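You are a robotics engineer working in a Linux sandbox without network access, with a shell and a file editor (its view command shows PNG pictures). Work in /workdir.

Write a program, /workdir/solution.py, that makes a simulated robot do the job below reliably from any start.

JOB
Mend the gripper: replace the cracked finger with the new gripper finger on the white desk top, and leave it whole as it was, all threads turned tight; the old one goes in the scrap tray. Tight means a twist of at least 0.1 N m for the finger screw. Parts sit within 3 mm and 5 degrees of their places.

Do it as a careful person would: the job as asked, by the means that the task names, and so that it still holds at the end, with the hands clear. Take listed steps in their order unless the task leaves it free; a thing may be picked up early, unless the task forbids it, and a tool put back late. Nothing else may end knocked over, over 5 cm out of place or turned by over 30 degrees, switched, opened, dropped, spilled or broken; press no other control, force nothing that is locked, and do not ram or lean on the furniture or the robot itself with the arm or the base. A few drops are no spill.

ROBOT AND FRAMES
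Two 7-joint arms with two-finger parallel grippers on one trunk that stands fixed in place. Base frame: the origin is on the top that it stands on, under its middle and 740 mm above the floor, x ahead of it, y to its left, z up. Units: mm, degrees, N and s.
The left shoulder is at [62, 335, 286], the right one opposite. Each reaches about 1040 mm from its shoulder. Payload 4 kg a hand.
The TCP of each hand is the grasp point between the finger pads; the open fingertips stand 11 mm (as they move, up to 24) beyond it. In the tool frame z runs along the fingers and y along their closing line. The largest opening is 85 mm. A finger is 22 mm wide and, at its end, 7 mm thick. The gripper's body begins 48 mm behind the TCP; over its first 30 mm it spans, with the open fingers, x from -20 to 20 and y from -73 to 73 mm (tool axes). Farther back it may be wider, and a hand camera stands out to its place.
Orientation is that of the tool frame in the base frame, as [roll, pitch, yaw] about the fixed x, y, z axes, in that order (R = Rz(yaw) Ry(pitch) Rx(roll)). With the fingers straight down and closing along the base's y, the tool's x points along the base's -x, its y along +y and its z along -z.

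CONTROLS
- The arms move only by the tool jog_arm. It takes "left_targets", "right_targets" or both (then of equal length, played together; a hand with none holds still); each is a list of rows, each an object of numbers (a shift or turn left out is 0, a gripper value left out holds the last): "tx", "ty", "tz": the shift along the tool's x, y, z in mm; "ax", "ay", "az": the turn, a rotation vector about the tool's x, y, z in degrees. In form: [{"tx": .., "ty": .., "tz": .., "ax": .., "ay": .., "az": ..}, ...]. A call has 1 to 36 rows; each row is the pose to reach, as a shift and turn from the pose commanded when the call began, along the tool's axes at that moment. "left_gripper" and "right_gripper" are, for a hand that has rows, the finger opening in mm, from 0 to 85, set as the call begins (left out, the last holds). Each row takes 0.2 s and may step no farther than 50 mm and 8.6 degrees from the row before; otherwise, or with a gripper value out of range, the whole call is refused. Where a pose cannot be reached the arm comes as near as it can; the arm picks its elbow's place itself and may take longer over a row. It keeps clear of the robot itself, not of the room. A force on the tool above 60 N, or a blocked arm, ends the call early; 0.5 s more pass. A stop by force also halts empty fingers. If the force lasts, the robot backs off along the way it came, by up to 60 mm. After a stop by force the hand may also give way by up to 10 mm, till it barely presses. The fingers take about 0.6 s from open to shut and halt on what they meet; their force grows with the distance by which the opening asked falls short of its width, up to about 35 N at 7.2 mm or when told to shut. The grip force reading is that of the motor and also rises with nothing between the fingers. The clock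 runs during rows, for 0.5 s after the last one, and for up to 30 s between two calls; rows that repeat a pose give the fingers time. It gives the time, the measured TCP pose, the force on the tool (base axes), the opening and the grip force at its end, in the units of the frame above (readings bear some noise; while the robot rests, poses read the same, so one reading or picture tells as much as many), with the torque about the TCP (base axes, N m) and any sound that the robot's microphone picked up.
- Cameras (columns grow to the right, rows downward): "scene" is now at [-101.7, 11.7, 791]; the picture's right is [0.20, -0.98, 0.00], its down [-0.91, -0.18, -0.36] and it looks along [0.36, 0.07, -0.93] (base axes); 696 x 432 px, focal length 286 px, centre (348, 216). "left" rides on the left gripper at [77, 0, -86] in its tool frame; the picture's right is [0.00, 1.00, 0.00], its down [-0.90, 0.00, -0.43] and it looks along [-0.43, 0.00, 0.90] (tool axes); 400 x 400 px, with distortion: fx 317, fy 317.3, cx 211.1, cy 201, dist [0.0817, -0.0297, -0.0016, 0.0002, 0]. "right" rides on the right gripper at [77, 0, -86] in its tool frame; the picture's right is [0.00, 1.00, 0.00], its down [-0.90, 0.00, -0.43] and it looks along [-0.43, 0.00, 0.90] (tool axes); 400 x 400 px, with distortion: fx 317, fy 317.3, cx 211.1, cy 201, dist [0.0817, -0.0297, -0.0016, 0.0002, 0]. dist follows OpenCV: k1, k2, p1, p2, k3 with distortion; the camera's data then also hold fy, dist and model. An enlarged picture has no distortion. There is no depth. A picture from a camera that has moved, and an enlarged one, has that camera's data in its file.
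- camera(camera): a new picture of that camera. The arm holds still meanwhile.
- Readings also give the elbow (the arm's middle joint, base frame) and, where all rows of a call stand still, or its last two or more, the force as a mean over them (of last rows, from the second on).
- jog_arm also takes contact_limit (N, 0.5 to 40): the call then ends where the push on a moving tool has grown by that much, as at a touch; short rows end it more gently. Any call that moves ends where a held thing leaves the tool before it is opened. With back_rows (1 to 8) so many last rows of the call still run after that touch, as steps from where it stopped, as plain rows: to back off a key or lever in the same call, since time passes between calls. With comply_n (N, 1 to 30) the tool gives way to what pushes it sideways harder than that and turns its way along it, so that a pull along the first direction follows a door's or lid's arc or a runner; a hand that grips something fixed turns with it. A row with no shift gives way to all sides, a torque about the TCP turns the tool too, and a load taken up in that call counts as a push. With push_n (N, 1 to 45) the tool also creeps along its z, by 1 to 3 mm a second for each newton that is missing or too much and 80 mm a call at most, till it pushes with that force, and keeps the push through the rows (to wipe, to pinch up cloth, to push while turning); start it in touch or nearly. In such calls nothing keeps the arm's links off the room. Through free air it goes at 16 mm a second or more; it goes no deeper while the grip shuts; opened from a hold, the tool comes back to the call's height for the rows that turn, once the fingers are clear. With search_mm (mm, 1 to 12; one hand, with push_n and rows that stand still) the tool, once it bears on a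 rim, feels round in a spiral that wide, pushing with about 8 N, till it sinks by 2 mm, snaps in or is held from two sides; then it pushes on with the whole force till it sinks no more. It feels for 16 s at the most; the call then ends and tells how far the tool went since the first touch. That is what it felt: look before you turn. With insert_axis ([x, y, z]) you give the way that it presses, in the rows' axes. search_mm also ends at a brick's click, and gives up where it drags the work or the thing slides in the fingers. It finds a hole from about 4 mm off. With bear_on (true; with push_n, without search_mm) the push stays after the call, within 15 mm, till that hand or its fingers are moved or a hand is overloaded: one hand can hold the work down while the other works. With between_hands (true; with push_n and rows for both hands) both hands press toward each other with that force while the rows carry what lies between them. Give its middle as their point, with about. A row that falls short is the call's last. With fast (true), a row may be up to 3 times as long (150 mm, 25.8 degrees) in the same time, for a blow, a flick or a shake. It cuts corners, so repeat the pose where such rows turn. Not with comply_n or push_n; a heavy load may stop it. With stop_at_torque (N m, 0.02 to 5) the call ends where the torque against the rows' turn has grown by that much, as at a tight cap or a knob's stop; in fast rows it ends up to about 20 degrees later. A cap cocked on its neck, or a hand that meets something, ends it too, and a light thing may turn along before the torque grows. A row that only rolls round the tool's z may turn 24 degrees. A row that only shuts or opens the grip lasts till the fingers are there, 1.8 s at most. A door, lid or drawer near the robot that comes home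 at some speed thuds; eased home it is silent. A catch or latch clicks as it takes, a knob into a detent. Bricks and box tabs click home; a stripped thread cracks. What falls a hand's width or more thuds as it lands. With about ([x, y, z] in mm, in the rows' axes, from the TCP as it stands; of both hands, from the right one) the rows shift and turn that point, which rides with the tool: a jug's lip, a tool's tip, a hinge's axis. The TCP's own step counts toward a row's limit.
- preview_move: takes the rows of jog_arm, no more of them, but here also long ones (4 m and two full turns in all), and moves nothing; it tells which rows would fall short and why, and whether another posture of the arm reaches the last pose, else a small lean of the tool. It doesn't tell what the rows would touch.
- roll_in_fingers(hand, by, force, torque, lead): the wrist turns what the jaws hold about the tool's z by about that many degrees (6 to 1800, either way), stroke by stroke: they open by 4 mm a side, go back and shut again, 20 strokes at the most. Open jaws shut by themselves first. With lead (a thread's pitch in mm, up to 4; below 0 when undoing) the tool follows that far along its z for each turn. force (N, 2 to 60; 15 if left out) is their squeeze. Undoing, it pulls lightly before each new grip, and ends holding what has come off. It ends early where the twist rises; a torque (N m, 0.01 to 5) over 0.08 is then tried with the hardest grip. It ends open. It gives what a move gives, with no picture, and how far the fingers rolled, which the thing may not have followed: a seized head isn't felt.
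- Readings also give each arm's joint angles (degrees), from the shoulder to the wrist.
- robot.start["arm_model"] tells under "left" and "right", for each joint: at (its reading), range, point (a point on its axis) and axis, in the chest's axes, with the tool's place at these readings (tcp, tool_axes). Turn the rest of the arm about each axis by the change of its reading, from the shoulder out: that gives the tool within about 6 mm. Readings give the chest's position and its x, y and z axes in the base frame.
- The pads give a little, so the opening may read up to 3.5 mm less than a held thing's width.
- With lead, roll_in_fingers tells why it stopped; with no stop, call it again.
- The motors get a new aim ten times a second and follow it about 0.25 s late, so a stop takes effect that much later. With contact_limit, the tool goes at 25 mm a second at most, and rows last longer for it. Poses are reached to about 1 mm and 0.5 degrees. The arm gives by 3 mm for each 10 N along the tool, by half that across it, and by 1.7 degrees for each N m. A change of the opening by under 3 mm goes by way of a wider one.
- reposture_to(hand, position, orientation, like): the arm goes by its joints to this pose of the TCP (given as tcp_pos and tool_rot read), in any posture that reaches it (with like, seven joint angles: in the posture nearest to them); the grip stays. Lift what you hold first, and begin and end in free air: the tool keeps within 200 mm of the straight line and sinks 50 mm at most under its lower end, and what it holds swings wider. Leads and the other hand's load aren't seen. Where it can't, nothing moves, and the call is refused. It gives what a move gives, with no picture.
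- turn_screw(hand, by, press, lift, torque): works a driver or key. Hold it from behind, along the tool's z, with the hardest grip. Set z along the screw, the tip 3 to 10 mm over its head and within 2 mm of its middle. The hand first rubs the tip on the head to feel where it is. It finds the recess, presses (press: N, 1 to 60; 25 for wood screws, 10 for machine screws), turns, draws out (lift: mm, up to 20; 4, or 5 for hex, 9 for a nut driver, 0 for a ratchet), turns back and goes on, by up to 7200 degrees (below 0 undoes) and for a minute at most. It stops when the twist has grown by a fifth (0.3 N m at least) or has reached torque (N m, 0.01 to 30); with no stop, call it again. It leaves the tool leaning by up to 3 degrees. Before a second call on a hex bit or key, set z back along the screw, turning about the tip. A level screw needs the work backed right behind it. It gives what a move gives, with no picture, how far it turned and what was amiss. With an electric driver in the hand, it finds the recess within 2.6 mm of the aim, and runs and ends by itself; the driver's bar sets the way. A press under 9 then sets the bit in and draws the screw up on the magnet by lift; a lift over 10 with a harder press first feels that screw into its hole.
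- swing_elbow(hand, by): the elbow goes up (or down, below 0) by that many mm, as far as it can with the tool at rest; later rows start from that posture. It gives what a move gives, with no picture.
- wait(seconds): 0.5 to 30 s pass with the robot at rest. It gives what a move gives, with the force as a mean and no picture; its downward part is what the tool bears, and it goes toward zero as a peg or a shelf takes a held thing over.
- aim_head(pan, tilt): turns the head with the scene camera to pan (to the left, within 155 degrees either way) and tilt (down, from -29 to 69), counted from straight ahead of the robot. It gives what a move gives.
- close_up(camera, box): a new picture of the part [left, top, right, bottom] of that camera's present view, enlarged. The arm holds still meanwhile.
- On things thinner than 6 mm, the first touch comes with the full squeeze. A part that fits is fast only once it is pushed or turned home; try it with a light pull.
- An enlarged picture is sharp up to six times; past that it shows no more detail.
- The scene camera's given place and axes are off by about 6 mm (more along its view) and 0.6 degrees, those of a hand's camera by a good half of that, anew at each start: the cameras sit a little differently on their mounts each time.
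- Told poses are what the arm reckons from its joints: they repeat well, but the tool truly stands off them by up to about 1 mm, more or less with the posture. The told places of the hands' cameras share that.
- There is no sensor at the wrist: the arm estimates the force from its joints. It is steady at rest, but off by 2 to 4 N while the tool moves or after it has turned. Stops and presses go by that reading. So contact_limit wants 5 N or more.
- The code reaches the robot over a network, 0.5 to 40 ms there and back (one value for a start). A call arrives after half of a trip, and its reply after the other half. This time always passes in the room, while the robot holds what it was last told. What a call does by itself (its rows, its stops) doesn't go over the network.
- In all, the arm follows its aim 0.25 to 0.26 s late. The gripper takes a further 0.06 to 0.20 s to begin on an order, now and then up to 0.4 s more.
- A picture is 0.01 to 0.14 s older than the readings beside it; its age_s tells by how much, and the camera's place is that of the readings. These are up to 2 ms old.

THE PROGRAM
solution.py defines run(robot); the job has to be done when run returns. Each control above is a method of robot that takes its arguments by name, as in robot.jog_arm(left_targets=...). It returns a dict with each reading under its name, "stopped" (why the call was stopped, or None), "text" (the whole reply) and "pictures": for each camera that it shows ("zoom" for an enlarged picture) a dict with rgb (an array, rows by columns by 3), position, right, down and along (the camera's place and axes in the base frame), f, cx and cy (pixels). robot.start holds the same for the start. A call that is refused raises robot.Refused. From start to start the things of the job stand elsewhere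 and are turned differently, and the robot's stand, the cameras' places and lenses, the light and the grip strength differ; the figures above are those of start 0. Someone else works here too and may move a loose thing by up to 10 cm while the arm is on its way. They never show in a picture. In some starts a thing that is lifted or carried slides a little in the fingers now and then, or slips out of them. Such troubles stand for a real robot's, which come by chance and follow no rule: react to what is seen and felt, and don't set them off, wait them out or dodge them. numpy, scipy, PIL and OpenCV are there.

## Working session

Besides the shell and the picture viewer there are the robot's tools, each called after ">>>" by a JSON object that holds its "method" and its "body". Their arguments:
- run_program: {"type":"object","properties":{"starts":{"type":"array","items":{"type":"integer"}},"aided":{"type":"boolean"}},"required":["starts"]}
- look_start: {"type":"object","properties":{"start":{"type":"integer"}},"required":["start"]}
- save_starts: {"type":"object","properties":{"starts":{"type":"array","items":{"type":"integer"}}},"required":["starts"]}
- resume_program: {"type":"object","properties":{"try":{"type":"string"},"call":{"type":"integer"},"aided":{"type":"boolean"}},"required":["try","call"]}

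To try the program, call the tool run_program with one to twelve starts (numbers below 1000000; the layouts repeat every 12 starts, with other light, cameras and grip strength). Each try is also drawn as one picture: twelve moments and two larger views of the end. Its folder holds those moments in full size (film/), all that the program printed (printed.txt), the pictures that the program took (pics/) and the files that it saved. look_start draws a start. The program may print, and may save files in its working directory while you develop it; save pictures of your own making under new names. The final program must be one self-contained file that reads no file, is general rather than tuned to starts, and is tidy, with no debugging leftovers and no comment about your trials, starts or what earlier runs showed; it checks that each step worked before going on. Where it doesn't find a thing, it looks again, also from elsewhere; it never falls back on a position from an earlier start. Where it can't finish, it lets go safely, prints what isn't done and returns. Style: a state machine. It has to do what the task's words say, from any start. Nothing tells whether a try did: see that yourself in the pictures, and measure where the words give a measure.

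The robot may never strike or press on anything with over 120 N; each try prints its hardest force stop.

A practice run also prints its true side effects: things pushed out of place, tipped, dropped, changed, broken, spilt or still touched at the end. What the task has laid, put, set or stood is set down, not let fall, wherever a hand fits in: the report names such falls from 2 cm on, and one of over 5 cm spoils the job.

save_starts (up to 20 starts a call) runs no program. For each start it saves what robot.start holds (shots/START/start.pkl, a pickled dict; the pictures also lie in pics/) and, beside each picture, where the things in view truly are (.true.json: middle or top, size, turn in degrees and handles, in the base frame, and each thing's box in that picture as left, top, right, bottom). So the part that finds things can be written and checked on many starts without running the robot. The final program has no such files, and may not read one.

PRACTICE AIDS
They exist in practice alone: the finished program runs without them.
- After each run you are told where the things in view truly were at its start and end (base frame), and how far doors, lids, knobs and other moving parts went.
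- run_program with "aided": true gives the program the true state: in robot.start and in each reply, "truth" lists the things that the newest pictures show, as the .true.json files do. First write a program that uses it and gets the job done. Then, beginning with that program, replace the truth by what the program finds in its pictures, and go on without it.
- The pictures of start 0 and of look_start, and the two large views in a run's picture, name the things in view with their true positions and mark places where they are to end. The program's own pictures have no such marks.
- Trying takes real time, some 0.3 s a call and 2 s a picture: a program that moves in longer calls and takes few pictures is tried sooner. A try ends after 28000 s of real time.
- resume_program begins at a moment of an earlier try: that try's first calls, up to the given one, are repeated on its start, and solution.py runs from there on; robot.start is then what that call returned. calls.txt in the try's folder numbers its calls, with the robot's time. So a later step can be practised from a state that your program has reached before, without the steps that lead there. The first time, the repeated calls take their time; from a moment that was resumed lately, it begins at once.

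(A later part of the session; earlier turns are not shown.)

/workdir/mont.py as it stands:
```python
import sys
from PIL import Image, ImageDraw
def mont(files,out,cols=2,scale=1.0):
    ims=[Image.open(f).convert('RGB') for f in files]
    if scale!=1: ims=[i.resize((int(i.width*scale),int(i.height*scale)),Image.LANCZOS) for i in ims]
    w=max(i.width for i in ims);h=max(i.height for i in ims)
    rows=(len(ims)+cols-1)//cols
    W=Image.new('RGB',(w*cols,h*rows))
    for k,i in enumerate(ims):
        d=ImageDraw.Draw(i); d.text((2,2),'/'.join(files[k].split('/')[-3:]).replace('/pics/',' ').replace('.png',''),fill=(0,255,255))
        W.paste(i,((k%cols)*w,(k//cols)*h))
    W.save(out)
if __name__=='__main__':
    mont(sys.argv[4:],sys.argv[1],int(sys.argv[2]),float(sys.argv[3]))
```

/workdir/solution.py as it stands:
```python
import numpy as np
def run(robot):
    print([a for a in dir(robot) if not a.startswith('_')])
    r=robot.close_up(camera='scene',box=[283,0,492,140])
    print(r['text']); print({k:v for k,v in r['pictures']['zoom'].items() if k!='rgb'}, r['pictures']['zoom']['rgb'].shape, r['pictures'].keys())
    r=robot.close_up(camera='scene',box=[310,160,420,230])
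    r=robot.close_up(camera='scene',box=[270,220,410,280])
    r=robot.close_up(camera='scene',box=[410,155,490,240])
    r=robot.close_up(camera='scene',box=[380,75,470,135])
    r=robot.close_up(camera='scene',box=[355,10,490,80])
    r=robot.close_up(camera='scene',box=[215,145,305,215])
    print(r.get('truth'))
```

View /workdir/pics/m.png

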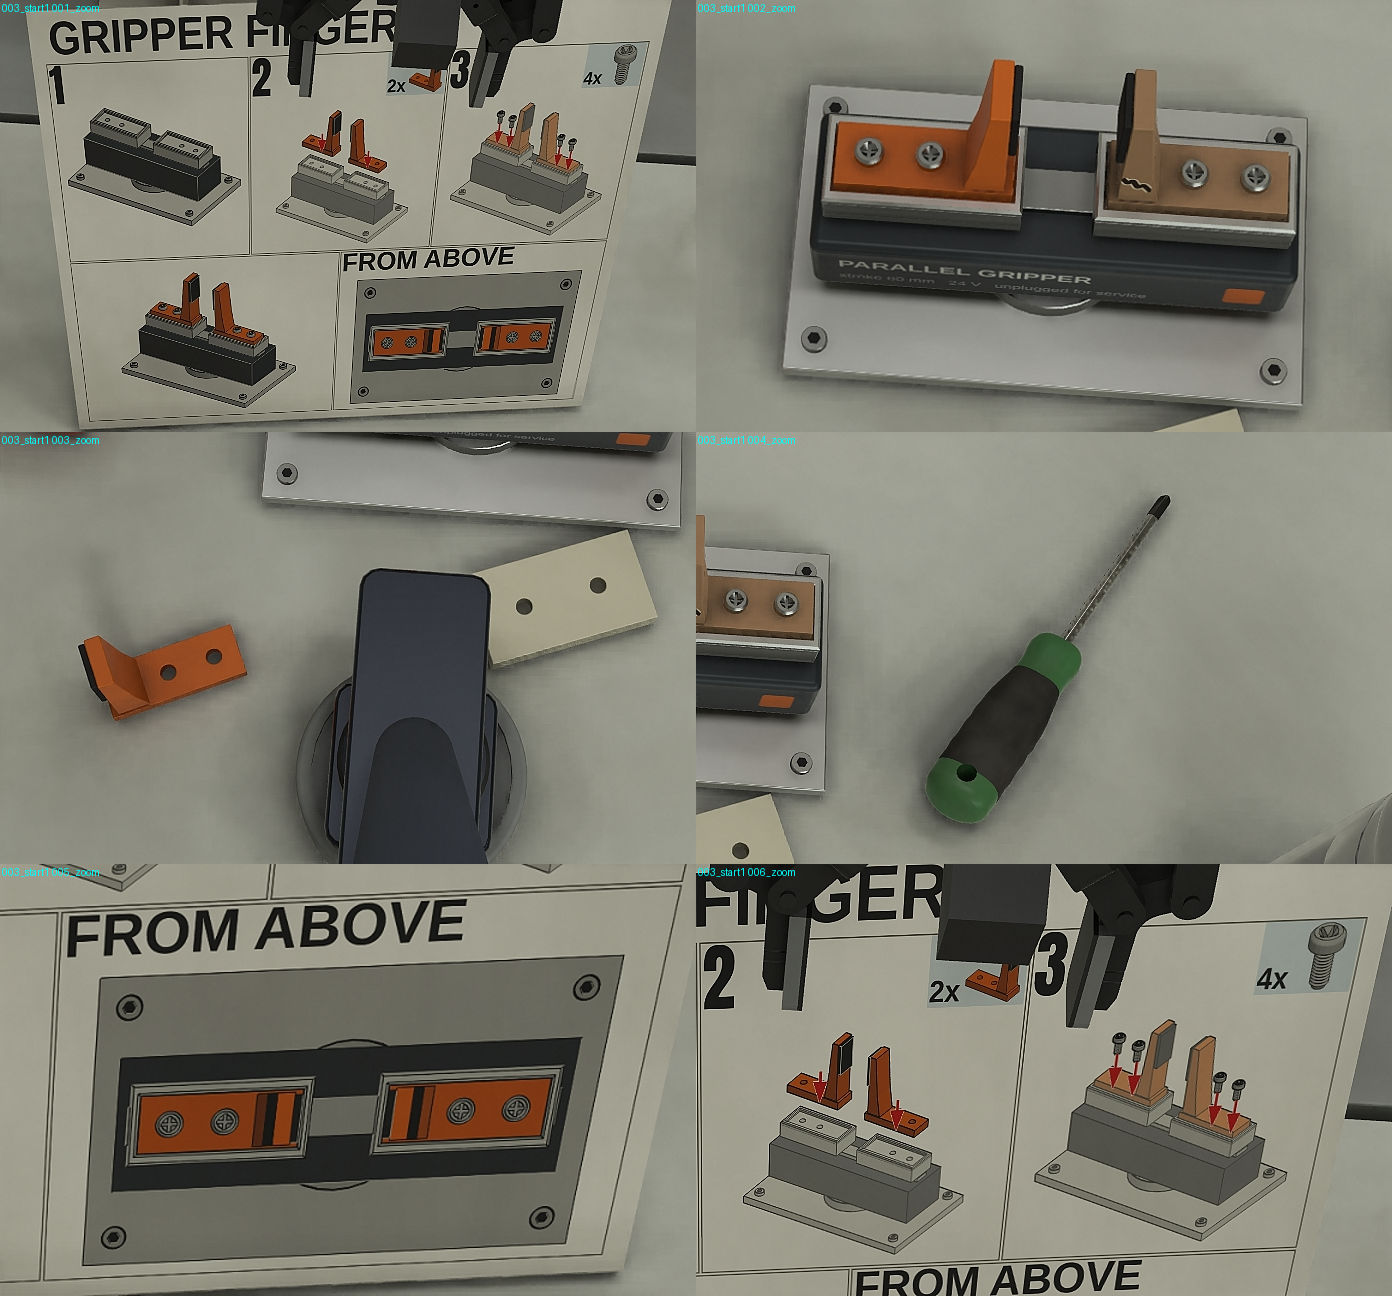

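View /workdir/runs/003_start1/film.png

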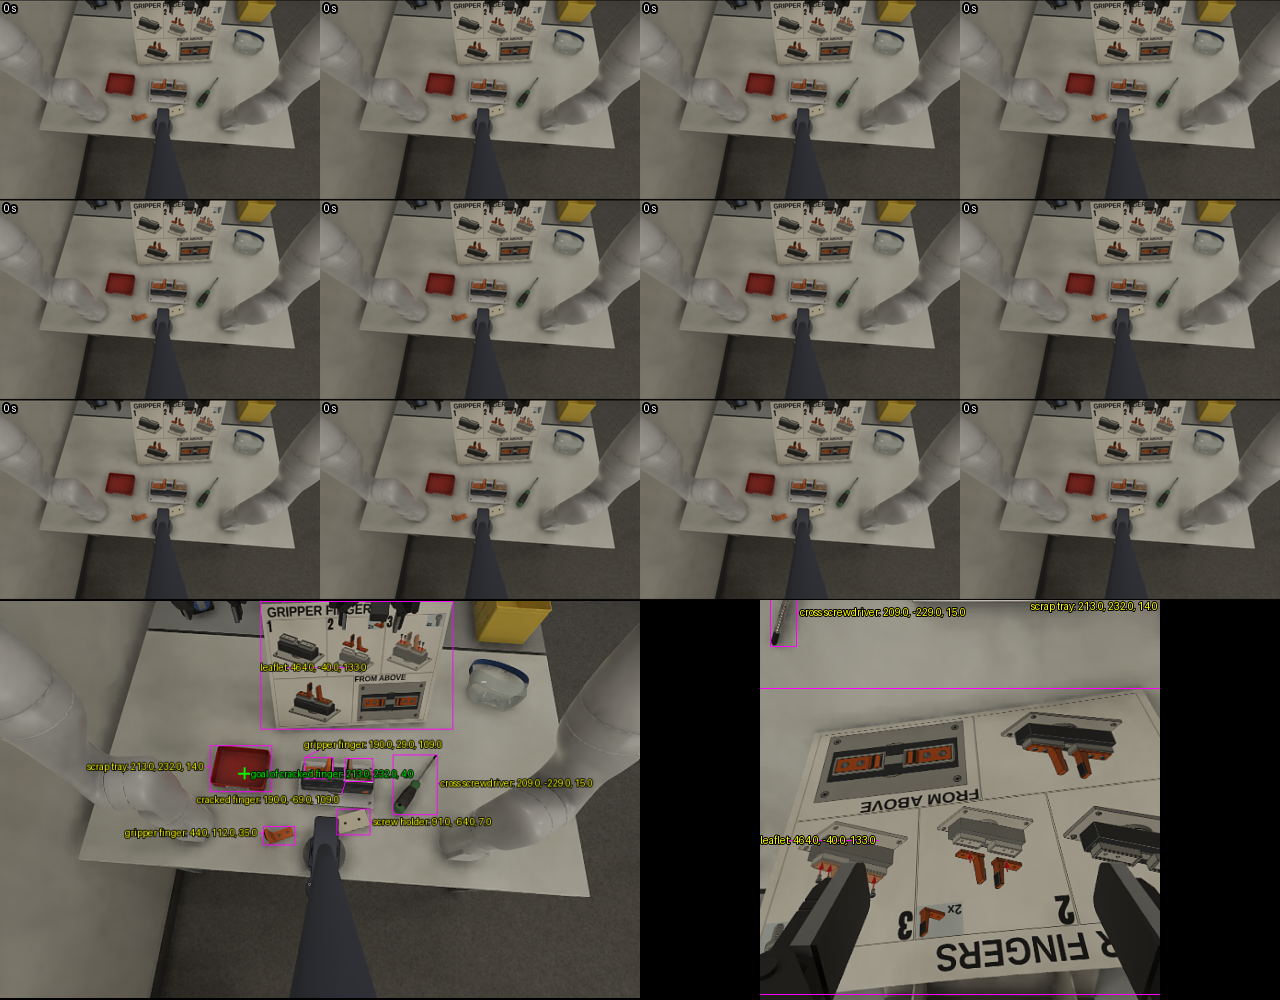

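```bash
mkdir -p /workdir/dev; cd /workdir; cat > dev/lib.py <<'EOF'
import numpy as np, cv2, json
from scipy.spatial.transform import Rotation as Rot
np.set_printoptions(precision=2,suppress=True,linewidth=170)
def rpy2R(r): return Rot.from_euler('xyz',r,degrees=True).as_matrix()
def R2rpy(R): return Rot.from_matrix(R).as_euler('xyz',degrees=True)
def rv(v): return Rot.from_rotvec(np.asarray(v,float),degrees=True).as_matrix()
def Rz(a): return rv([0,0,a])
def down(camaz,tilt=0.0):
    """tool down; camera (tool +x) toward azimuth camaz; tilt about tool y"""
    return Rz(camaz)@np.diag([1.,-1,-1])@rv([0,tilt,0])
class B:
    def __init__(s,robot):
        s.r=robot; s.last=dict(robot.start); s.n=0
    def call(s,name,quiet=False,**k):
        o=getattr(s.r,name)(**k); s.n+=1
        s.last.update(o); s.o=o
        if not quiet: s.show(name,k.get('hand') or ('left' if 'left_targets' in k else 'right' if 'right_targets' in k else None))
        return o
    def show(s,name,h):
        o=s.o
        if h is None or h+'_tcp_pos' not in o: print(s.n,name); return
        extra=[l for l in o['text'].split('\n') if not any(l.startswith(p) for p in('left_','right_','time_s','chest','head pan','truth'))]
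        print(s.n,name,'t',o['time_s'],h[0],o[h+'_tcp_pos'],o[h+'_tool_rot'],'F',o[h+'_wrist_force'],'T',o[h+'_wrist_torque'],'op',o[h+'_opening'],o[h+'_grasp_force'],'q',[round(x) for x in o[h+'_joint angles']],'STOP' if o['stopped'] else '',o['stopped'] or '',extra or '')
    def pose(s,h): return np.array(s.last[h+'_tcp_pos'],float),rpy2R(s.last[h+'_tool_rot'])
    def rows(s,h,p,R,step=45,astep=8):
        p0,R0=s.pose(h)
        d=R0.T@(np.asarray(p,float)-p0); w=Rot.from_matrix(R0.T@R).as_rotvec(degrees=True)
        n=max(1,int(np.ceil(max(np.linalg.norm(d)/step,np.linalg.norm(w)/astep))))
        return [dict(zip(('tx','ty','tz','ax','ay','az'),map(float,np.r_[d,w]*k/n))) for k in range(1,n+1)]
    def move(s,h,p,R=None,grip=None,step=45,astep=8,quiet=False,**k):
        if R is None: R=s.pose(h)[1]
        if grip is not None: k[h+'_gripper']=grip
        while True:
            rows=s.rows(h,p,R,step,astep)
            o=s.call('jog_arm',quiet=quiet,**{h+'_targets':rows[:36]},**k)
            if len(rows)<=36 or o['stopped']: return o
    def go(s,h,p,R=None,grip=None,**k):
        if R is None: R=s.pose(h)[1]
        s.move(h,p,R,grip,quiet=True,**k); return s.move(h,p,R)
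    def rel(s,h,rows,grip=None,**k):
        if grip is not None: k[h+'_gripper']=grip
        return s.call('jog_arm',**{h+'_targets':rows},**k)
    def grip(s,h,g): return s.rel(h,[{'tz':0}],g)
    def zoom(s,cam,box):
        o=s.call('close_up',camera=cam,box=[int(round(x)) for x in box]); return o['pictures']['zoom']
    def pic(s,cam):
        o=s.call('camera',camera=cam); return o['pictures'][cam]
    def handcam(s,h):
        p,R=s.pose(h)
        return dict(position=p+R@[77,0,-86],right=R@[0,1,0],down=R@[-.9026,0,-.4305],along=R@[-.4305,0,.9026],f=317.,cx=211.1,cy=201.)
    def zoom_at(s,cam,P,half):
        c=s.last['pictures_scene'] if cam=='scene' else s.handcam(cam)
        u,v=proj(c,P); d=(np.asarray(P)-c['position'])@c['along']; r=half*c['f']/d
        W,H=(696,432) if cam=='scene' else (400,400)
        return s.zoom(cam,[max(0,u-r*W/H),max(0,v-r),min(W,u+r*W/H),min(H,v+r)])
    def truth(s,pat=''):
        for t in s.o.get('truth',[]):
            if pat in t['name']: print('    ',t['name'],t.get('centre',t.get('top')),t.get('size'),'yaw',t['yaw'],'tilt',t.get('tilt'),{k:v for k,v in t.items() if k not in('name','centre','top','size','yaw','tilt','box')})
def proj(c,P):
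    d=np.asarray(P,float)-c['position']; z=d@c['along']
    return np.array([c['cx']+c['f']*(d@c['right'])/z,c['cy']+c['f']*(d@c['down'])/z]).T
def ray(c,u,v):
    return np.array(c['along'])+(u-c['cx'])/c['f']*np.array(c['right'])+(v-c['cy'])/c['f']*np.array(c['down'])
def hit(c,u,v,z):
    d=ray(c,u,v); p=np.array(c['position']); return p+d*(z-p[2])/d[2]
def lookat(P,campos):
    """tool pose whose camera stands at campos, looks at P, picture's right horizontal"""
    a=np.asarray(P,float)-campos; a/=np.linalg.norm(a)
    r=np.cross(a,[0,0,1]); r/=np.linalg.norm(r); d=np.cross(a,r)
    C=np.array([[0,1,0],[-.9026,0,-.4305],[-.4305,0,.9026]]).T
    R=np.c_[r,d,a]@C.T
    return np.asarray(campos)-R@[77,0,-86],R
EOF
cat > dev/mk.sh <<'EOF'
#!/bin/bash
cat /workdir/dev/lib.py $1 > /workdir/solution.py
EOF
chmod +x dev/mk.sh
cat > dev/e1.py <<'EOF'
def run(robot):
    b=B(robot); b.last['pictures_scene']=robot.start['pictures']['scene']
    S=np.array([190,-89,85.])
    b.go('right',[230,-89,340],down(180))
    print(b.o['text']); print(b.o.keys(), b.o['pictures'].keys())
    b.go('right',[190,-89,200],down(180))
    b.pic('right'); b.truth()
    b.zoom_at('right',[190,-69,85],45)
    b.go('right',[190,-89,170],down(180),grip=20)
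    b.pic('right')
    b.zoom_at('right',[190,-78,85],25)
    # side view by left hand
    p,R=lookat([190,-89,150],np.array([340,120,230.]))
    print(p,R2rpy(R))
    rows=b.rows('left',p,R)
    print(b.call('preview_move',left_targets=rows[-1:])['text'])
EOF
dev/mk.sh dev/e1.py
```

```text
(no output)
```

>>> {"method": "run_program", "body": {"starts": [1], "aided": true}}

```text
start 1: the program ran to its end; ended at 6 s after 11 calls; force stops 0; side effects: none; picture: runs/004_start1/film.png
truly, at the start (base frame, mm): gripper finger middle [44.0, 112.0, 35.0], turned -66.0 degrees; gripper finger middle [190.0, 29.0, 109.0], turned 90.0 degrees; cracked finger middle [190.0, -69.0, 109.0], turned -90.0 degrees; scrap tray top [213.0, 232.0, 4.0], turned -92.0 degrees; leaflet middle [464.0, -40.0, 133.0], turned -83.0 degrees; scrap tray middle [213.0, 232.0, 14.0], turned -92.0 degrees; cross screwdriver middle [209.0, -229.0, 15.0], turned -33.0 degrees; screw holder middle [91.0, -64.0, 7.0], turned -70.0 degrees
truly, at the end (base frame, mm): gripper finger middle [44.0, 112.0, 35.0], turned -66.0 degrees; gripper finger middle [190.0, 29.0, 109.0], turned 90.0 degrees; finger screw middle [190.0, 27.0, 77.0], turned -90.0 degrees; finger screw middle [190.0, -67.0, 77.0], turned -90.0 degrees; finger screw middle [190.0, -89.0, 77.0], turned -90.0 degrees; cracked finger middle [190.0, -69.0, 109.0], turned -90.0 degrees; scrap tray top [213.0, 232.0, 4.0], turned -92.0 degrees; screw holder middle [91.0, -64.0, 7.0], turned -70.0 degrees; cross screwdriver middle [209.0, -229.0, 15.0], turned -33.0 degrees; leaflet middle [464.0, -40.0, 133.0], turned -83.0 degrees; scrap tray middle [213.0, 232.0, 14.0], turned -92.0 degrees
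 -343.0, 706.1]
right joints allow a turn about the tool's z of: [300.0, -50.0]
chest position: [0.1, -0.2, 285.9]
chest axes: [[1.0, 0.0, 0.0], [0.0, 1.0, 0.0], [0.0, 0.0, 1.0]]
head pan, tilt: [4.0, 71.7]
dict_keys(['stopped', 'text', 'time_s', 'left_tcp_pos', 'left_tool_rot', 'left_wrist_force', 'left_wrist_torque', 'left_opening', 'left_grasp_force', 'left_joint angles', 'left_elbow', 'right_tcp_pos', 'right_tool_rot', 'right_wrist_force', 'right_wrist_torque', 'right_opening', 'right_grasp_force', 'right_joint angles', 'right_elbow', "right joints allow a turn about the tool's z of", 'chest position', 'chest axes', 'head pan, tilt', 'truth', 'pictures']) dict_keys([])
4 jog_arm t 4.2 r [190.3, -89.6, 199.8] [-179.9, -0.1, 179.9] F [-2.3, 0.4, 1.0] T [0.09, -0.21, 0.07] op 85.1 0.1 q [42, 5, -21, 124, 2, 52, 116]   ["right joints allow a turn about the tool's z of: [290.0, -60.0]"]
5 camera
     gripper finger [44.0, 112.0, 35.0] [64.0, 24.0, 70.0] yaw -66.0 tilt 0 {'foot_top_z': [0.0, 70.0]}
     gripper finger [190.0, 29.0, 109.0] [64.0, 24.0, 70.0] yaw 90.0 tilt 0 {'foot_top_z': [74.0, 144.0]}
     finger screw [190.0, 27.0, 77.0] [11.0, 11.0, 17.0] yaw -90.0 tilt 0 {'foot_top_z': [69.0, 86.0]}
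     finger screw [190.0, 49.0, 77.0] [11.0, 11.0, 17.0] yaw -90.0 tilt 0 {'foot_top_z': [69.0, 86.0]}
     finger screw [190.0, -67.0, 77.0] [11.0, 11.0, 17.0] yaw -90.0 tilt 0 {'foot_top_z': [69.0, 86.0]}
     finger screw [190.0, -89.0, 77.0] [11.0, 11.0, 17.0] yaw -90.0 tilt 0 {'foot_top_z': [69.0, 86.0]}
     cracked finger [190.0, -69.0, 109.0] [64.0, 24.0, 70.0] yaw -90.0 tilt 0 {'foot_top_z': [74.0, 144.0]}
     scrap tray [213.0, 232.0, 4.0] [132.0, 102.0] yaw -92.0 tilt None {}
     screw holder [91.0, -64.0, 7.0] [80.0, 44.0, 13.0] yaw -70.0 tilt 0 {'foot_top_z': [0.0, 13.0]}
     cross screwdriver [209.0, -229.0, 15.0] [204.0, 34.0, 31.0] yaw -33.0 tilt 0 {'foot_top_z': [0.0, 31.0], 'handles': [[161.0, -199.0, 15.0]]}
     leaflet [464.0, -40.0, 133.0] [420.0, 193.0, 265.0] yaw -83.0 tilt 0 {'foot_top_z': [0.0, 265.0]}
     scrap tray [213.0, 232.0, 14.0] [140.0, 110.0, 28.0] yaw -92.0 tilt 0 {'foot_top_z': [0.0, 28.0]}
6 close_up
8 jog_arm t 6.1 r [190.0, -88.8, 170.1] [180.0, 0.0, 179.8] F [-1.8, 1.2, 0.3] T [-0.11, -0.12, 0.05] op 20.1 0.0 q [43, 8, -21, 128, 4, 45, 114]   ["right joints allow a turn about the tool's z of: [300.0, -150.0]"]
9 camera
10 close_up
[283.95  41.9  166.09] [  0.   -81.78  54.33]
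11 preview_move
every row is in reach
```

```bash
cd /workdir; head -c 1500 runs/004_start1/printed.txt; ls runs/004_start1/pics; python3 mont.py pics/m.png 2 1.5 $(ls runs/004_start1/pics/*.png | tail -4)
```

```text
2 jog_arm t 2.2 r [229.9, -88.5, 340.1] [179.9, 0.0, 180.0] F [-1.5, -0.7, 0.9] T [0.16, -0.23, 0.03] op 85.1 0.0 q [38, -2, -16, 102, 0, 80, 126]   ["right joints allow a turn about the tool's z of: [300.0, -50.0]"]
time_s: 2.2
left_tcp_pos: [391.2, 241.4, 327.0]
left_tool_rot: [179.8, 0.1, -180.0]
left_wrist_force: [0.0, 0.2, -0.4]
left_wrist_torque: [0.12, -0.11, -0.23]
left_opening: 85.1
left_grasp_force: 0.1
left_joint angles: [-5.5, 5.9, -22.7, 97.1, 2.5, 77.4, 162.3]
left_elbow: [100.0, 340.0, 705.0]
right_tcp_pos: [229.9, -88.5, 340.1]
right_tool_rot: [179.9, 0.0, 180.0]
right_wrist_force: [-1.5, -0.7, 0.9]
right_wrist_torque: [0.16, -0.23, 0.03]
right_opening: 85.1
right_grasp_force: 0.0
right_joint angles: [38.0, -1.6, -16.0, 101.9, -0.5, 79.6, 126.2]
right_elbow: [53.1, -343.0, 706.1]
right joints allow a turn about the tool's z of: [300.0, -50.0]
chest position: [0.1, -0.2, 285.9]
chest axes: [[1.0, 0.0, 0.0], [0.0, 1.0, 0.0], [0.0, 0.0, 1.0]]
head pan, tilt: [4.0, 71.7]
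dict_keys(['stopped', 'text', 'time_s', 'left_tcp_pos', 'left_tool_rot', 'left_wrist_force', 'left_wrist_torque', 'left_opening', 'left_grasp_force', 'left_joint angles', 'left_elbow', 'right_tcp_pos', 'right_tool_rot', 'right_wrist_force', 'right_wrist_torque', 'right_opening', 'right_grasp_force', 'right_joint angles', 'right_elbow', "right joints allow a turn about the tool's z of", 'chest position', 'chest axes', 'head pan, tilt', 'truth', 'pictures']) dict_keys([])
4 jog_arm t 4.2 r [190.3, -000_left.json
000_left.png
000_right.json
000_right.png
000_scene.json
000_scene.png
005_right.json
005_right.png
006_zoom.json
006_zoom.png
010_right.json
010_right.png
011_zoom.json
011_zoom.png
```

View /workdir/pics/m.png

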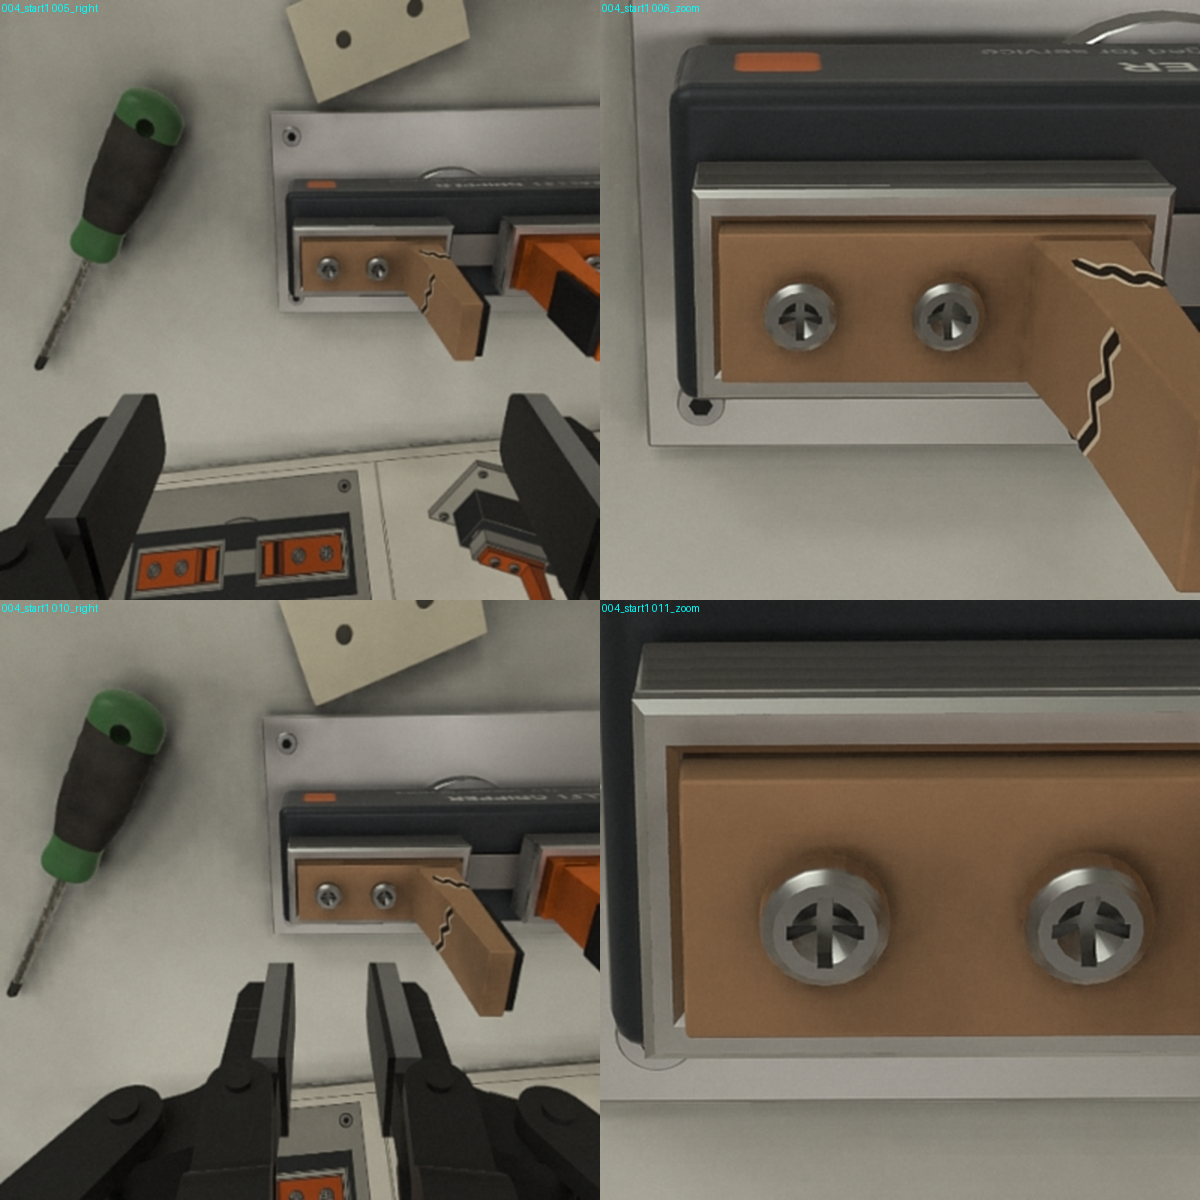

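```bash
cd /workdir; cat > dev/e2.py <<'EOF'
def run(robot):
    b=B(robot); b.last['pictures_scene']=robot.start['pictures']['scene']
    S=np.array([110,89,85.])
    p,R=lookat([110,70,110],np.array([400,40,160.]))
    print(p,R2rpy(R))
    b.call('reposture_to',hand='right',position=list(p+[60,0,150]),orientation=list(R2rpy(R)))
    b.go('right',p,R)
    b.pic('right')
    b.zoom_at('right',[110,70,105],50)
    b.go('left',[160,130,300],down(90),grip=19)
    b.go('left',[110,89,140],down(90))
    b.pic('right')
    b.zoom_at('right',[110,80,140],70)
    b.zoom_at('left',[110,89,86],20)
    b.go('left',[110,89,112],down(90))
    b.move('left',[110,89,98],down(90),step=1,contact_limit=5)
    b.zoom_at('right',[110,80,90],25)
    b.zoom_at('left',[110,89,86],20)
    b.truth('screw')
EOF
dev/mk.sh dev/e2.py
```

```text
(no output)
```

>>> {"method": "run_program", "body": {"starts": [11], "aided": true}}

```text
start 11: the program crashed; ended at 0 s after 1 calls; force stops 0; side effects: none; picture: runs/005_start11/film.png
truly, at the start (base frame, mm): gripper finger middle [222.0, -95.0, 35.0], turned -131.0 degrees; gripper finger middle [110.0, -29.0, 109.0], turned -90.0 degrees; cracked finger middle [110.0, 69.0, 109.0], turned 90.0 degrees; scrap tray top [53.0, -170.0, 4.0], turned 95.0 degrees; screw holder middle [244.0, 67.0, 7.0], turned 103.0 degrees; cross screwdriver middle [226.0, 225.0, 15.0], turned 161.0 degrees
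truly, at the end (base frame, mm): gripper finger middle [222.0, -95.0, 35.0], turned -131.0 degrees; gripper finger middle [110.0, -29.0, 109.0], turned -90.0 degrees; cracked finger middle [110.0, 69.0, 109.0], turned 90.0 degrees; scrap tray top [53.0, -170.0, 4.0], turned 95.0 degrees; screw holder middle [244.0, 67.0, 7.0], turned 103.0 degrees; cross screwdriver middle [226.0, 225.0, 15.0], turned 161.0 degrees
[296.86  50.67 109.27] [  0.   -74.23  -5.91]
Traceback (most recent call last):
  File "solution.py", line 78, in run
    b.call('reposture_to',hand='right',position=list(p+[60,0,150]),orientation=list(R2rpy(R)))
    ~~~~~~^^^^^^^^^^^^^^^^^^^^^^^^^^^^^^^^^^^^^^^^^^^^^^^^^^^^^^^^^^^^^^^^^^^^^^^^^^^^^^^^^^^^
  File "solution.py", line 15, in call
    o=getattr(s.r,name)(**k); s.n+=1
Refused: it found no way there; nothing moved
```

```bash
cd /workdir; cat >> dev/lib.py <<'EOF'
class Kin:
    def __init__(s,start,h):
        m=start['arm_model'][h]; c=np.array(start['chest position'])
        s.at=np.array(m['at']); s.lim=np.array(m['range']); s.pt=np.array(m['point'])+c
        s.ax=np.array(m['axis']); s.ax/=np.linalg.norm(s.ax,axis=1)[:,None]
        s.p=np.array(m['tcp'])+c; s.R=np.array(m['tool_axes']).T
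        s.K=[np.array([[0,-a[2],a[1]],[a[2],0,-a[0]],[-a[1],a[0],0]]) for a in s.ax]
    def fk(s,q):
        R=np.eye(3); t=np.zeros(3); P=[];A=[]
        for i in range(7):
            P.append(R@s.pt[i]+t); A.append(R@s.ax[i])
            a=np.radians(q[i]-s.at[i]); Ri=np.eye(3)+np.sin(a)*s.K[i]+(1-np.cos(a))*s.K[i]@s.K[i]
            t=t+R@(s.pt[i]-Ri@s.pt[i]); R=R@Ri
        return R@s.p+t,R@s.R,np.array(P),np.array(A)
    def ik(s,p,R,q,it=60,margin=3):
        q=np.array(q,float)
        for _ in range(it):
            pc,Rc,P,A=s.fk(q)
            e=np.r_[(p-pc)/300,Rot.from_matrix(R@Rc.T).as_rotvec()]
            if np.linalg.norm(e)<1e-3: return q
            J=np.r_[np.cross(A,pc-P).T/300,A.T]
            dq=np.degrees(J.T@np.linalg.solve(J@J.T+1e-3*np.eye(6),e))
            q=np.clip(q+dq*min(1,25/np.abs(dq).max()),s.lim[:,0]+margin,s.lim[:,1]-margin)
        return None
    def sols(s,p,R,n=30,seed=0):
        g=np.random.default_rng(seed); out=[]
        for _ in range(n):
            q=s.ik(np.asarray(p,float),R,g.uniform(s.lim[:,0],s.lim[:,1])*.8)
            if q is not None: out.append(q)
        return out
EOF
cat > dev/k1.py <<'EOF'
import sys,pickle; sys.path.insert(0,'/workdir/dev')
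from lib import *
st=pickle.load(open('/workdir/shots/11/start.pkl','rb'))
k=Kin(st,'right')
print(k.fk(st['right_joint angles'])[0],st['right_tcp_pos'],k.fk(st['right_joint angles'])[2])
for cam in [[400,40,160],[350,-50,200],[300,-130,160],[250,-130,200],[330,0,260],[300,-60,130]]:
    p,R=lookat([110,70,110],np.array(cam,float))
    S=k.sols(p,R)
    print(cam,p,len(S))
    for q in S[:4]: print('   ',q,k.fk(q)[2][3])
EOF
python3 dev/k1.py
```

```text
[ 473.73 -389.21  284.7 ] [473.5, -389.2, 284.5] [[  60.2  -329.9   157.5 ]
 [  63.2  -334.3   285.8 ]
 [ 135.95 -291.97  478.81]
 [ 207.49 -238.94  669.43]
 [ 384.43 -336.94  618.81]
 [ 473.16 -389.35  594.2 ]
 [ 473.51 -389.22  426.8 ]]
[400, 40, 160] [296.86  50.67 109.27] 0
[350, -50, 200] [265.3   -7.65 133.98] 11
    [166.83 -95.63 120.12  86.18 172.   -83.06 -58.2 ] [ 471.87 -410.87  249.99]
    [  0.13  83.29 -36.29  83.79 -29.48  90.61 141.96] [ 477.62 -335.61  338.75]
    [ 24.85  75.4    6.43  84.92 -54.18 114.   167.83] [ 432.08 -163.67  391.23]
    [ -14.7   114.92  -88.48   83.18 -162.82  -84.27  -85.02] [ 428.92 -438.68  114.31]
[300, -130, 160] [228.92 -55.18 108.29] 20
    [  20.23   83.75   14.4   104.74  -59.03  114.   -165.17] [ 454.72 -190.48  330.11]
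    [ 145.76 -105.5   127.73  105.66  172.    -65.2   -46.26] [ 405.35 -545.83  178.21]
    [-21.34  94.89 -38.88 103.32 -27.38  71.68 153.2 ] [ 448.5  -488.92  253.96]
    [ -6.81  86.01 -19.44 103.8  -43.45  85.17 172.  ] [ 476.12 -385.34  317.25]
[250, -130, 200] [196.84 -54.06 131.21] 20
    [  27.26   78.42   27.89  123.69  -63.53  114.   -150.88] [ 429.91 -146.28  367.42]
    [138.34 -98.69 127.38 124.27 172.   -43.44 -45.81] [ 381.95 -595.19  227.25]
    [-28.22  86.88 -39.67 121.91 -33.6   51.8  160.53] [ 426.93 -534.5   312.81]
    [-20.86  81.36 -30.19 122.12 -43.29  59.54 172.  ] [ 446.19 -483.73  352.25]
[330, 0, 260] [258.35  22.8  172.41] 9
    [ 10.32  69.48 -32.83  81.03 -29.43  92.24 137.27] [ 447.79 -265.88  436.62]
    [ 35.74  64.19  14.25  82.29 -53.81 114.   161.66] [ 371.39 -112.79  467.66]
    [  -4.56  101.27  -91.41   80.35 -161.15  -86.59  -89.94] [ 471.81 -374.69  209.83]
    [  35.75   64.19   14.19   82.19  126.14 -114.    -18.48] [ 371.37 -112.72  467.62]
[300, -60, 130] [211.24   0.73  88.06] 11
    [ 161.86 -112.1   123.67   91.83  172.    -75.15  -49.24] [ 437.36 -437.37  132.44]
    [ -9.45 105.06 -47.45  89.27 -21.19  78.49 142.3 ] [ 460.97 -404.15  181.08]
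    [ 14.03  90.25 -12.2   90.11 -50.57 101.01 172.  ] [ 469.73 -233.29  285.38]
    [  25.77   88.89    3.67   90.45  120.42 -114.      1.36] [ 441.37 -151.87  293.59]
```

```bash
cd /workdir; sed -i 's/np.array(\[400,40,160.\])/np.array([350,-50,200.])/; s/orientation=list(R2rpy(R)))/orientation=list(R2rpy(R)),like=[0,70,-36,84,-29,90,140])/; s/p+\[60,0,150\]/p+[0,0,100]/' dev/e2.py; dev/mk.sh dev/e2.py
```

```text
(no output)
```

>>> {"method": "run_program", "body": {"starts": [11], "aided": true}}

```text
start 11: the program crashed; ended at 0 s after 1 calls; force stops 0; side effects: none; picture: runs/006_start11/film.png
truly, at the start (base frame, mm): gripper finger middle [222.0, -95.0, 35.0], turned -131.0 degrees; gripper finger middle [110.0, -29.0, 109.0], turned -90.0 degrees; cracked finger middle [110.0, 69.0, 109.0], turned 90.0 degrees; scrap tray top [53.0, -170.0, 4.0], turned 95.0 degrees; screw holder middle [244.0, 67.0, 7.0], turned 103.0 degrees; cross screwdriver middle [226.0, 225.0, 15.0], turned 161.0 degrees
truly, at the end (base frame, mm): gripper finger middle [222.0, -95.0, 35.0], turned -131.0 degrees; gripper finger middle [110.0, -29.0, 109.0], turned -90.0 degrees; cracked finger middle [110.0, 69.0, 109.0], turned 90.0 degrees; scrap tray top [53.0, -170.0, 4.0], turned 95.0 degrees; screw holder middle [244.0, 67.0, 7.0], turned 103.0 degrees; cross screwdriver middle [226.0, 225.0, 15.0], turned 161.0 degrees
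[265.3   -7.65 133.98] [ -0.   -83.04 -26.57]
Traceback (most recent call last):
  File "solution.py", line 108, in run
    b.call('reposture_to',hand='right',position=list(p+[0,0,100]),orientation=list(R2rpy(R)),like=[0,70,-36,84,-29,90,140])
    ~~~~~~^^^^^^^^^^^^^^^^^^^^^^^^^^^^^^^^^^^^^^^^^^^^^^^^^^^^^^^^^^^^^^^^^^^^^^^^^^^^^^^^^^^^^^^^^^^^^^^^^^^^^^^^^^^^^^^^^
  File "solution.py", line 15, in call
    o=getattr(s.r,name)(**k); s.n+=1
Refused: it found no way there; nothing moved
```

```bash
cd /workdir; sed -i 's/r=np.cross(a,\[0,0,1\])/r=-np.cross(a,[0,0,1])/' dev/lib.py; cat > dev/e2.py <<'EOF'
def run(robot):
    b=B(robot); b.last['pictures_scene']=robot.start['pictures']['scene']
    S=np.array([110,89,85.])
    b.go('left',[160,130,300],down(90),grip=19)
    p,R=lookat([110,70,110],np.array([380,0,170.]))
    print(p,R2rpy(R))
    b.call('reposture_to',hand='right',position=list(p+[50,0,130]),orientation=list(R2rpy(R)))
    b.go('right',p,R)
    b.pic('right')
    b.zoom_at('right',[110,70,105],50)
    b.go('left',[110,89,140],down(90))
    b.pic('right')
    b.zoom_at('right',[110,80,140],70)
    b.zoom_at('left',[110,89,86],20)
    b.go('left',[110,89,112],down(90))
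    b.move('left',[110,89,98],down(90),step=1,contact_limit=5)
    b.zoom_at('right',[110,80,90],25)
    b.zoom_at('left',[110,89,86],20)
    b.truth('screw')
EOF
dev/mk.sh dev/e2.py
```

```text
(no output)
```

>>> {"method": "run_program", "body": {"starts": [11], "aided": true}}

```text
start 11: the program ran to its end; ended at 20 s after 17 calls; force stops 0; side effects: gr cracked is still touched; picture: runs/007_start11/film.png
truly, at the start (base frame, mm): gripper finger middle [222.0, -95.0, 35.0], turned -131.0 degrees; gripper finger middle [110.0, -29.0, 109.0], turned -90.0 degrees; cracked finger middle [110.0, 69.0, 109.0], turned 90.0 degrees; scrap tray top [53.0, -170.0, 4.0], turned 95.0 degrees; screw holder middle [244.0, 67.0, 7.0], turned 103.0 degrees; cross screwdriver middle [226.0, 225.0, 15.0], turned 161.0 degrees
truly, at the end (base frame, mm): gripper finger middle [222.0, -95.0, 35.0], turned -131.0 degrees; gripper finger middle [110.0, -29.0, 109.0], turned -90.0 degrees; finger screw middle [110.0, -27.0, 77.0], turned 90.0 degrees; finger screw middle [110.0, -49.0, 77.0], turned 90.0 degrees; finger screw middle [110.0, 67.0, 77.0], turned 90.0 degrees; finger screw middle [110.0, 89.0, 77.0], turned 90.0 degrees; cracked finger middle [110.0, 69.0, 109.0], turned 90.0 degrees; scrap tray top [53.0, -170.0, 4.0], turned 95.0 degrees; screw holder middle [244.0, 67.0, 7.0], turned 103.0 degrees; cross screwdriver middle [226.0, 225.0, 15.0], turned 161.0 degrees; scrap tray middle [53.0, -170.0, 14.0], turned 95.0 degrees; leaflet middle [-179.0, 32.0, 133.0], turned 90.0 degrees
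2 jog_arm t 6.1 l [159.3, 129.1, 300.3] [179.9, 0.1, 90.0] F [1.2, 2.3, -1.1] T [-0.36, 0.28, 0.02] op 18.9 0.1 q [-10, 42, -124, 116, 33, 90, 148]   ["left joints allow a turn about the tool's z of: [60.0, -360.0]"]
[268.56  28.89 178.46] [180.    52.36 -14.53]
3 reposture_to t 11.8 r [318.7, 28.7, 308.7] [-179.6, 52.3, -14.0] F [-5.8, 0.7, -5.7] T [0.17, -0.31, -0.12] op 85.3 0.0 q [25, 42, -12, 67, -32, 106, -50]   
5 jog_arm t 13.8 r [269.3, 28.6, 178.9] [-179.8, 52.1, -14.3] F [-5.4, -0.3, -5.3] T [0.2, -0.5, 0.0] op 85.3 0.0 q [27, 47, -12, 86, -30, 85, -39]   ["right joints allow a turn about the tool's z of: [160.0, -300.0]"]
6 camera
7 close_up
9 jog_arm t 15.9 l [110.5, 88.1, 138.9] [-179.7, 0.4, 89.8] F [0.8, 2.4, -1.5] T [-0.35, 0.24, -0.04] op 18.9 0.0 q [17, 40, -90, 134, 50, 58, 131]   ["left joints allow a turn about the tool's z of: [80.0, -360.0]"]
10 camera
11 close_up
12 close_up
14 jog_arm t 17.5 l [110.8, 89.1, 112.8] [180.0, 0.2, 90.2] F [0.4, 2.1, -0.5] T [-0.23, 0.29, 0.06] op 18.9 0.0 q [22, 42, -84, 137, 55, 53, 126]   ["left joints allow a turn about the tool's z of: [80.0, -360.0]"]
15 jog_arm t 19.8 l [109.6, 89.4, 106.1] [180.0, 0.2, 90.2] F [0.4, -0.3, -0.1] T [0.0, 0.11, -0.02] op 18.9 0.0 q [23, 42, -82, 137, 57, 52, 125] STOP stopped in row 9 (left hand): the force on the tool changed by as much as was asked; the commanded pose now lies on the row's line, as far along as the tool got ["left joints allow a turn about the tool's z of: [80.0, -360.0]", "stopped in row 9 (left hand): the force on the tool changed by as much as was asked; the commanded pose now lies on the row's line, as far along as the tool got"]
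16 close_up
17 close_up
     finger screw [110.0, -27.0, 77.0] [11.0, 11.0, 17.0] yaw 90.0 tilt 0 {'foot_top_z': [69.0, 86.0]}
     finger screw [110.0, -49.0, 77.0] [11.0, 11.0, 17.0] yaw 90.0 tilt 0 {'foot_top_z': [69.0, 86.0]}
     finger screw [110.0, 67.0, 77.0] [11.0, 11.0, 17.0] yaw 90.0 tilt 0 {'foot_top_z': [69.0, 86.0]}
     finger screw [110.0, 89.0, 77.0] [11.0, 11.0, 17.0] yaw 90.0 tilt 0 {'foot_top_z': [69.0, 86.0]}
     screw holder [244.0, 67.0, 7.0] [80.0, 44.0, 13.0] yaw 103.0 tilt 0 {'foot_top_z': [0.0, 13.0]}
     cross screwdriver [226.0, 225.0, 15.0] [204.0, 34.0, 31.0] yaw 161.0 tilt 0 {'foot_top_z': [0.0, 31.0], 'handles': [[280.0, 206.0, 15.0]]}
```

```bash
cd /workdir; python3 mont.py pics/m.png 3 1.25 $(ls runs/007_start11/pics/*.png | tail -6)
```

```text
(no output)
```

View /workdir/pics/m.png

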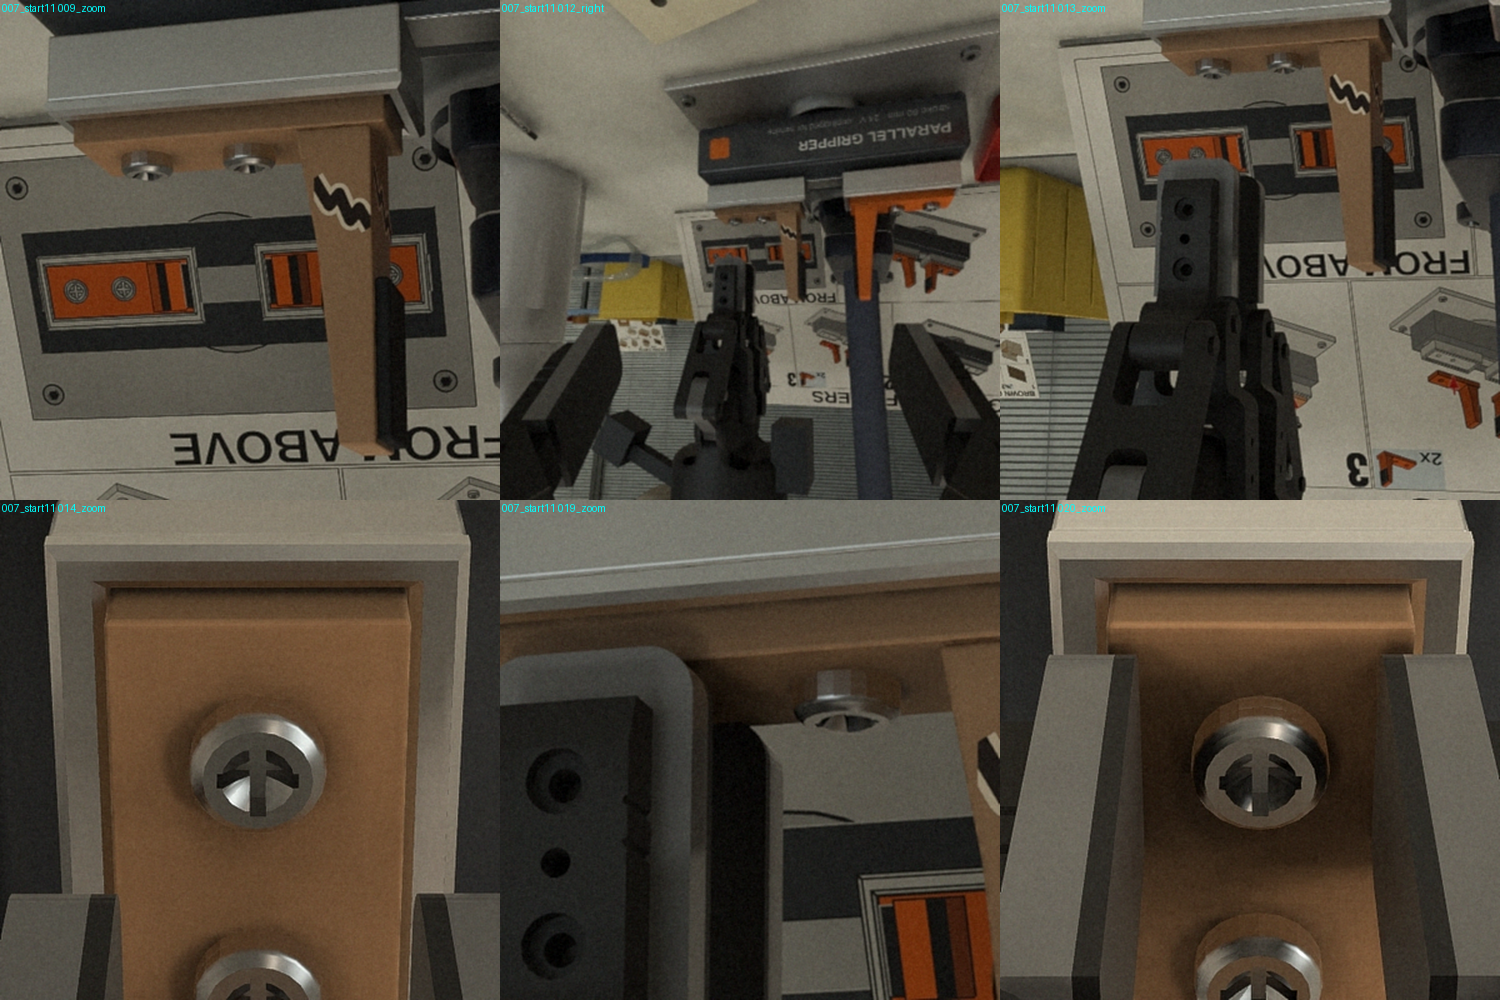

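```bash
cd /workdir; sed -i "s/if not any(l.startswith(p) for p in('left_','right_','time_s','chest','head pan','truth'))/if not any(l.startswith(p) for p in('left_','right_','time_s','chest','head pan','truth','left joints','right joints','stopped in'))/; s/o\['stopped'\] or '',extra/(o['stopped'] or '')[:110],extra/" dev/lib.py
cat > dev/e3.py <<'EOF'
def sc(b,y):
    for t in b.o.get('truth',[]):
        if 'screw' in t['name'] and abs(t['centre'][1]-y)<8: print('     ',t['centre'],t['yaw'],t['tilt'],t['foot_top_z'])
def run(robot):
    b=B(robot)
    b.go('left',[110,89,107],down(90))
    b.grip('left',0)
    b.call('wait',seconds=1,quiet=True); b.show('wait','left')
    b.zoom_at('left',[110,89,86],20); sc(b,89)
    for i in range(6):
        b.rel('left',[{'az':-2},{'az':-4},{'az':-4},{'az':-4}]); sc(b,89)
    b.zoom_at('left',[110,89,86],20); sc(b,89)
EOF
dev/mk.sh dev/e3.py
```

```text
(no output)
```

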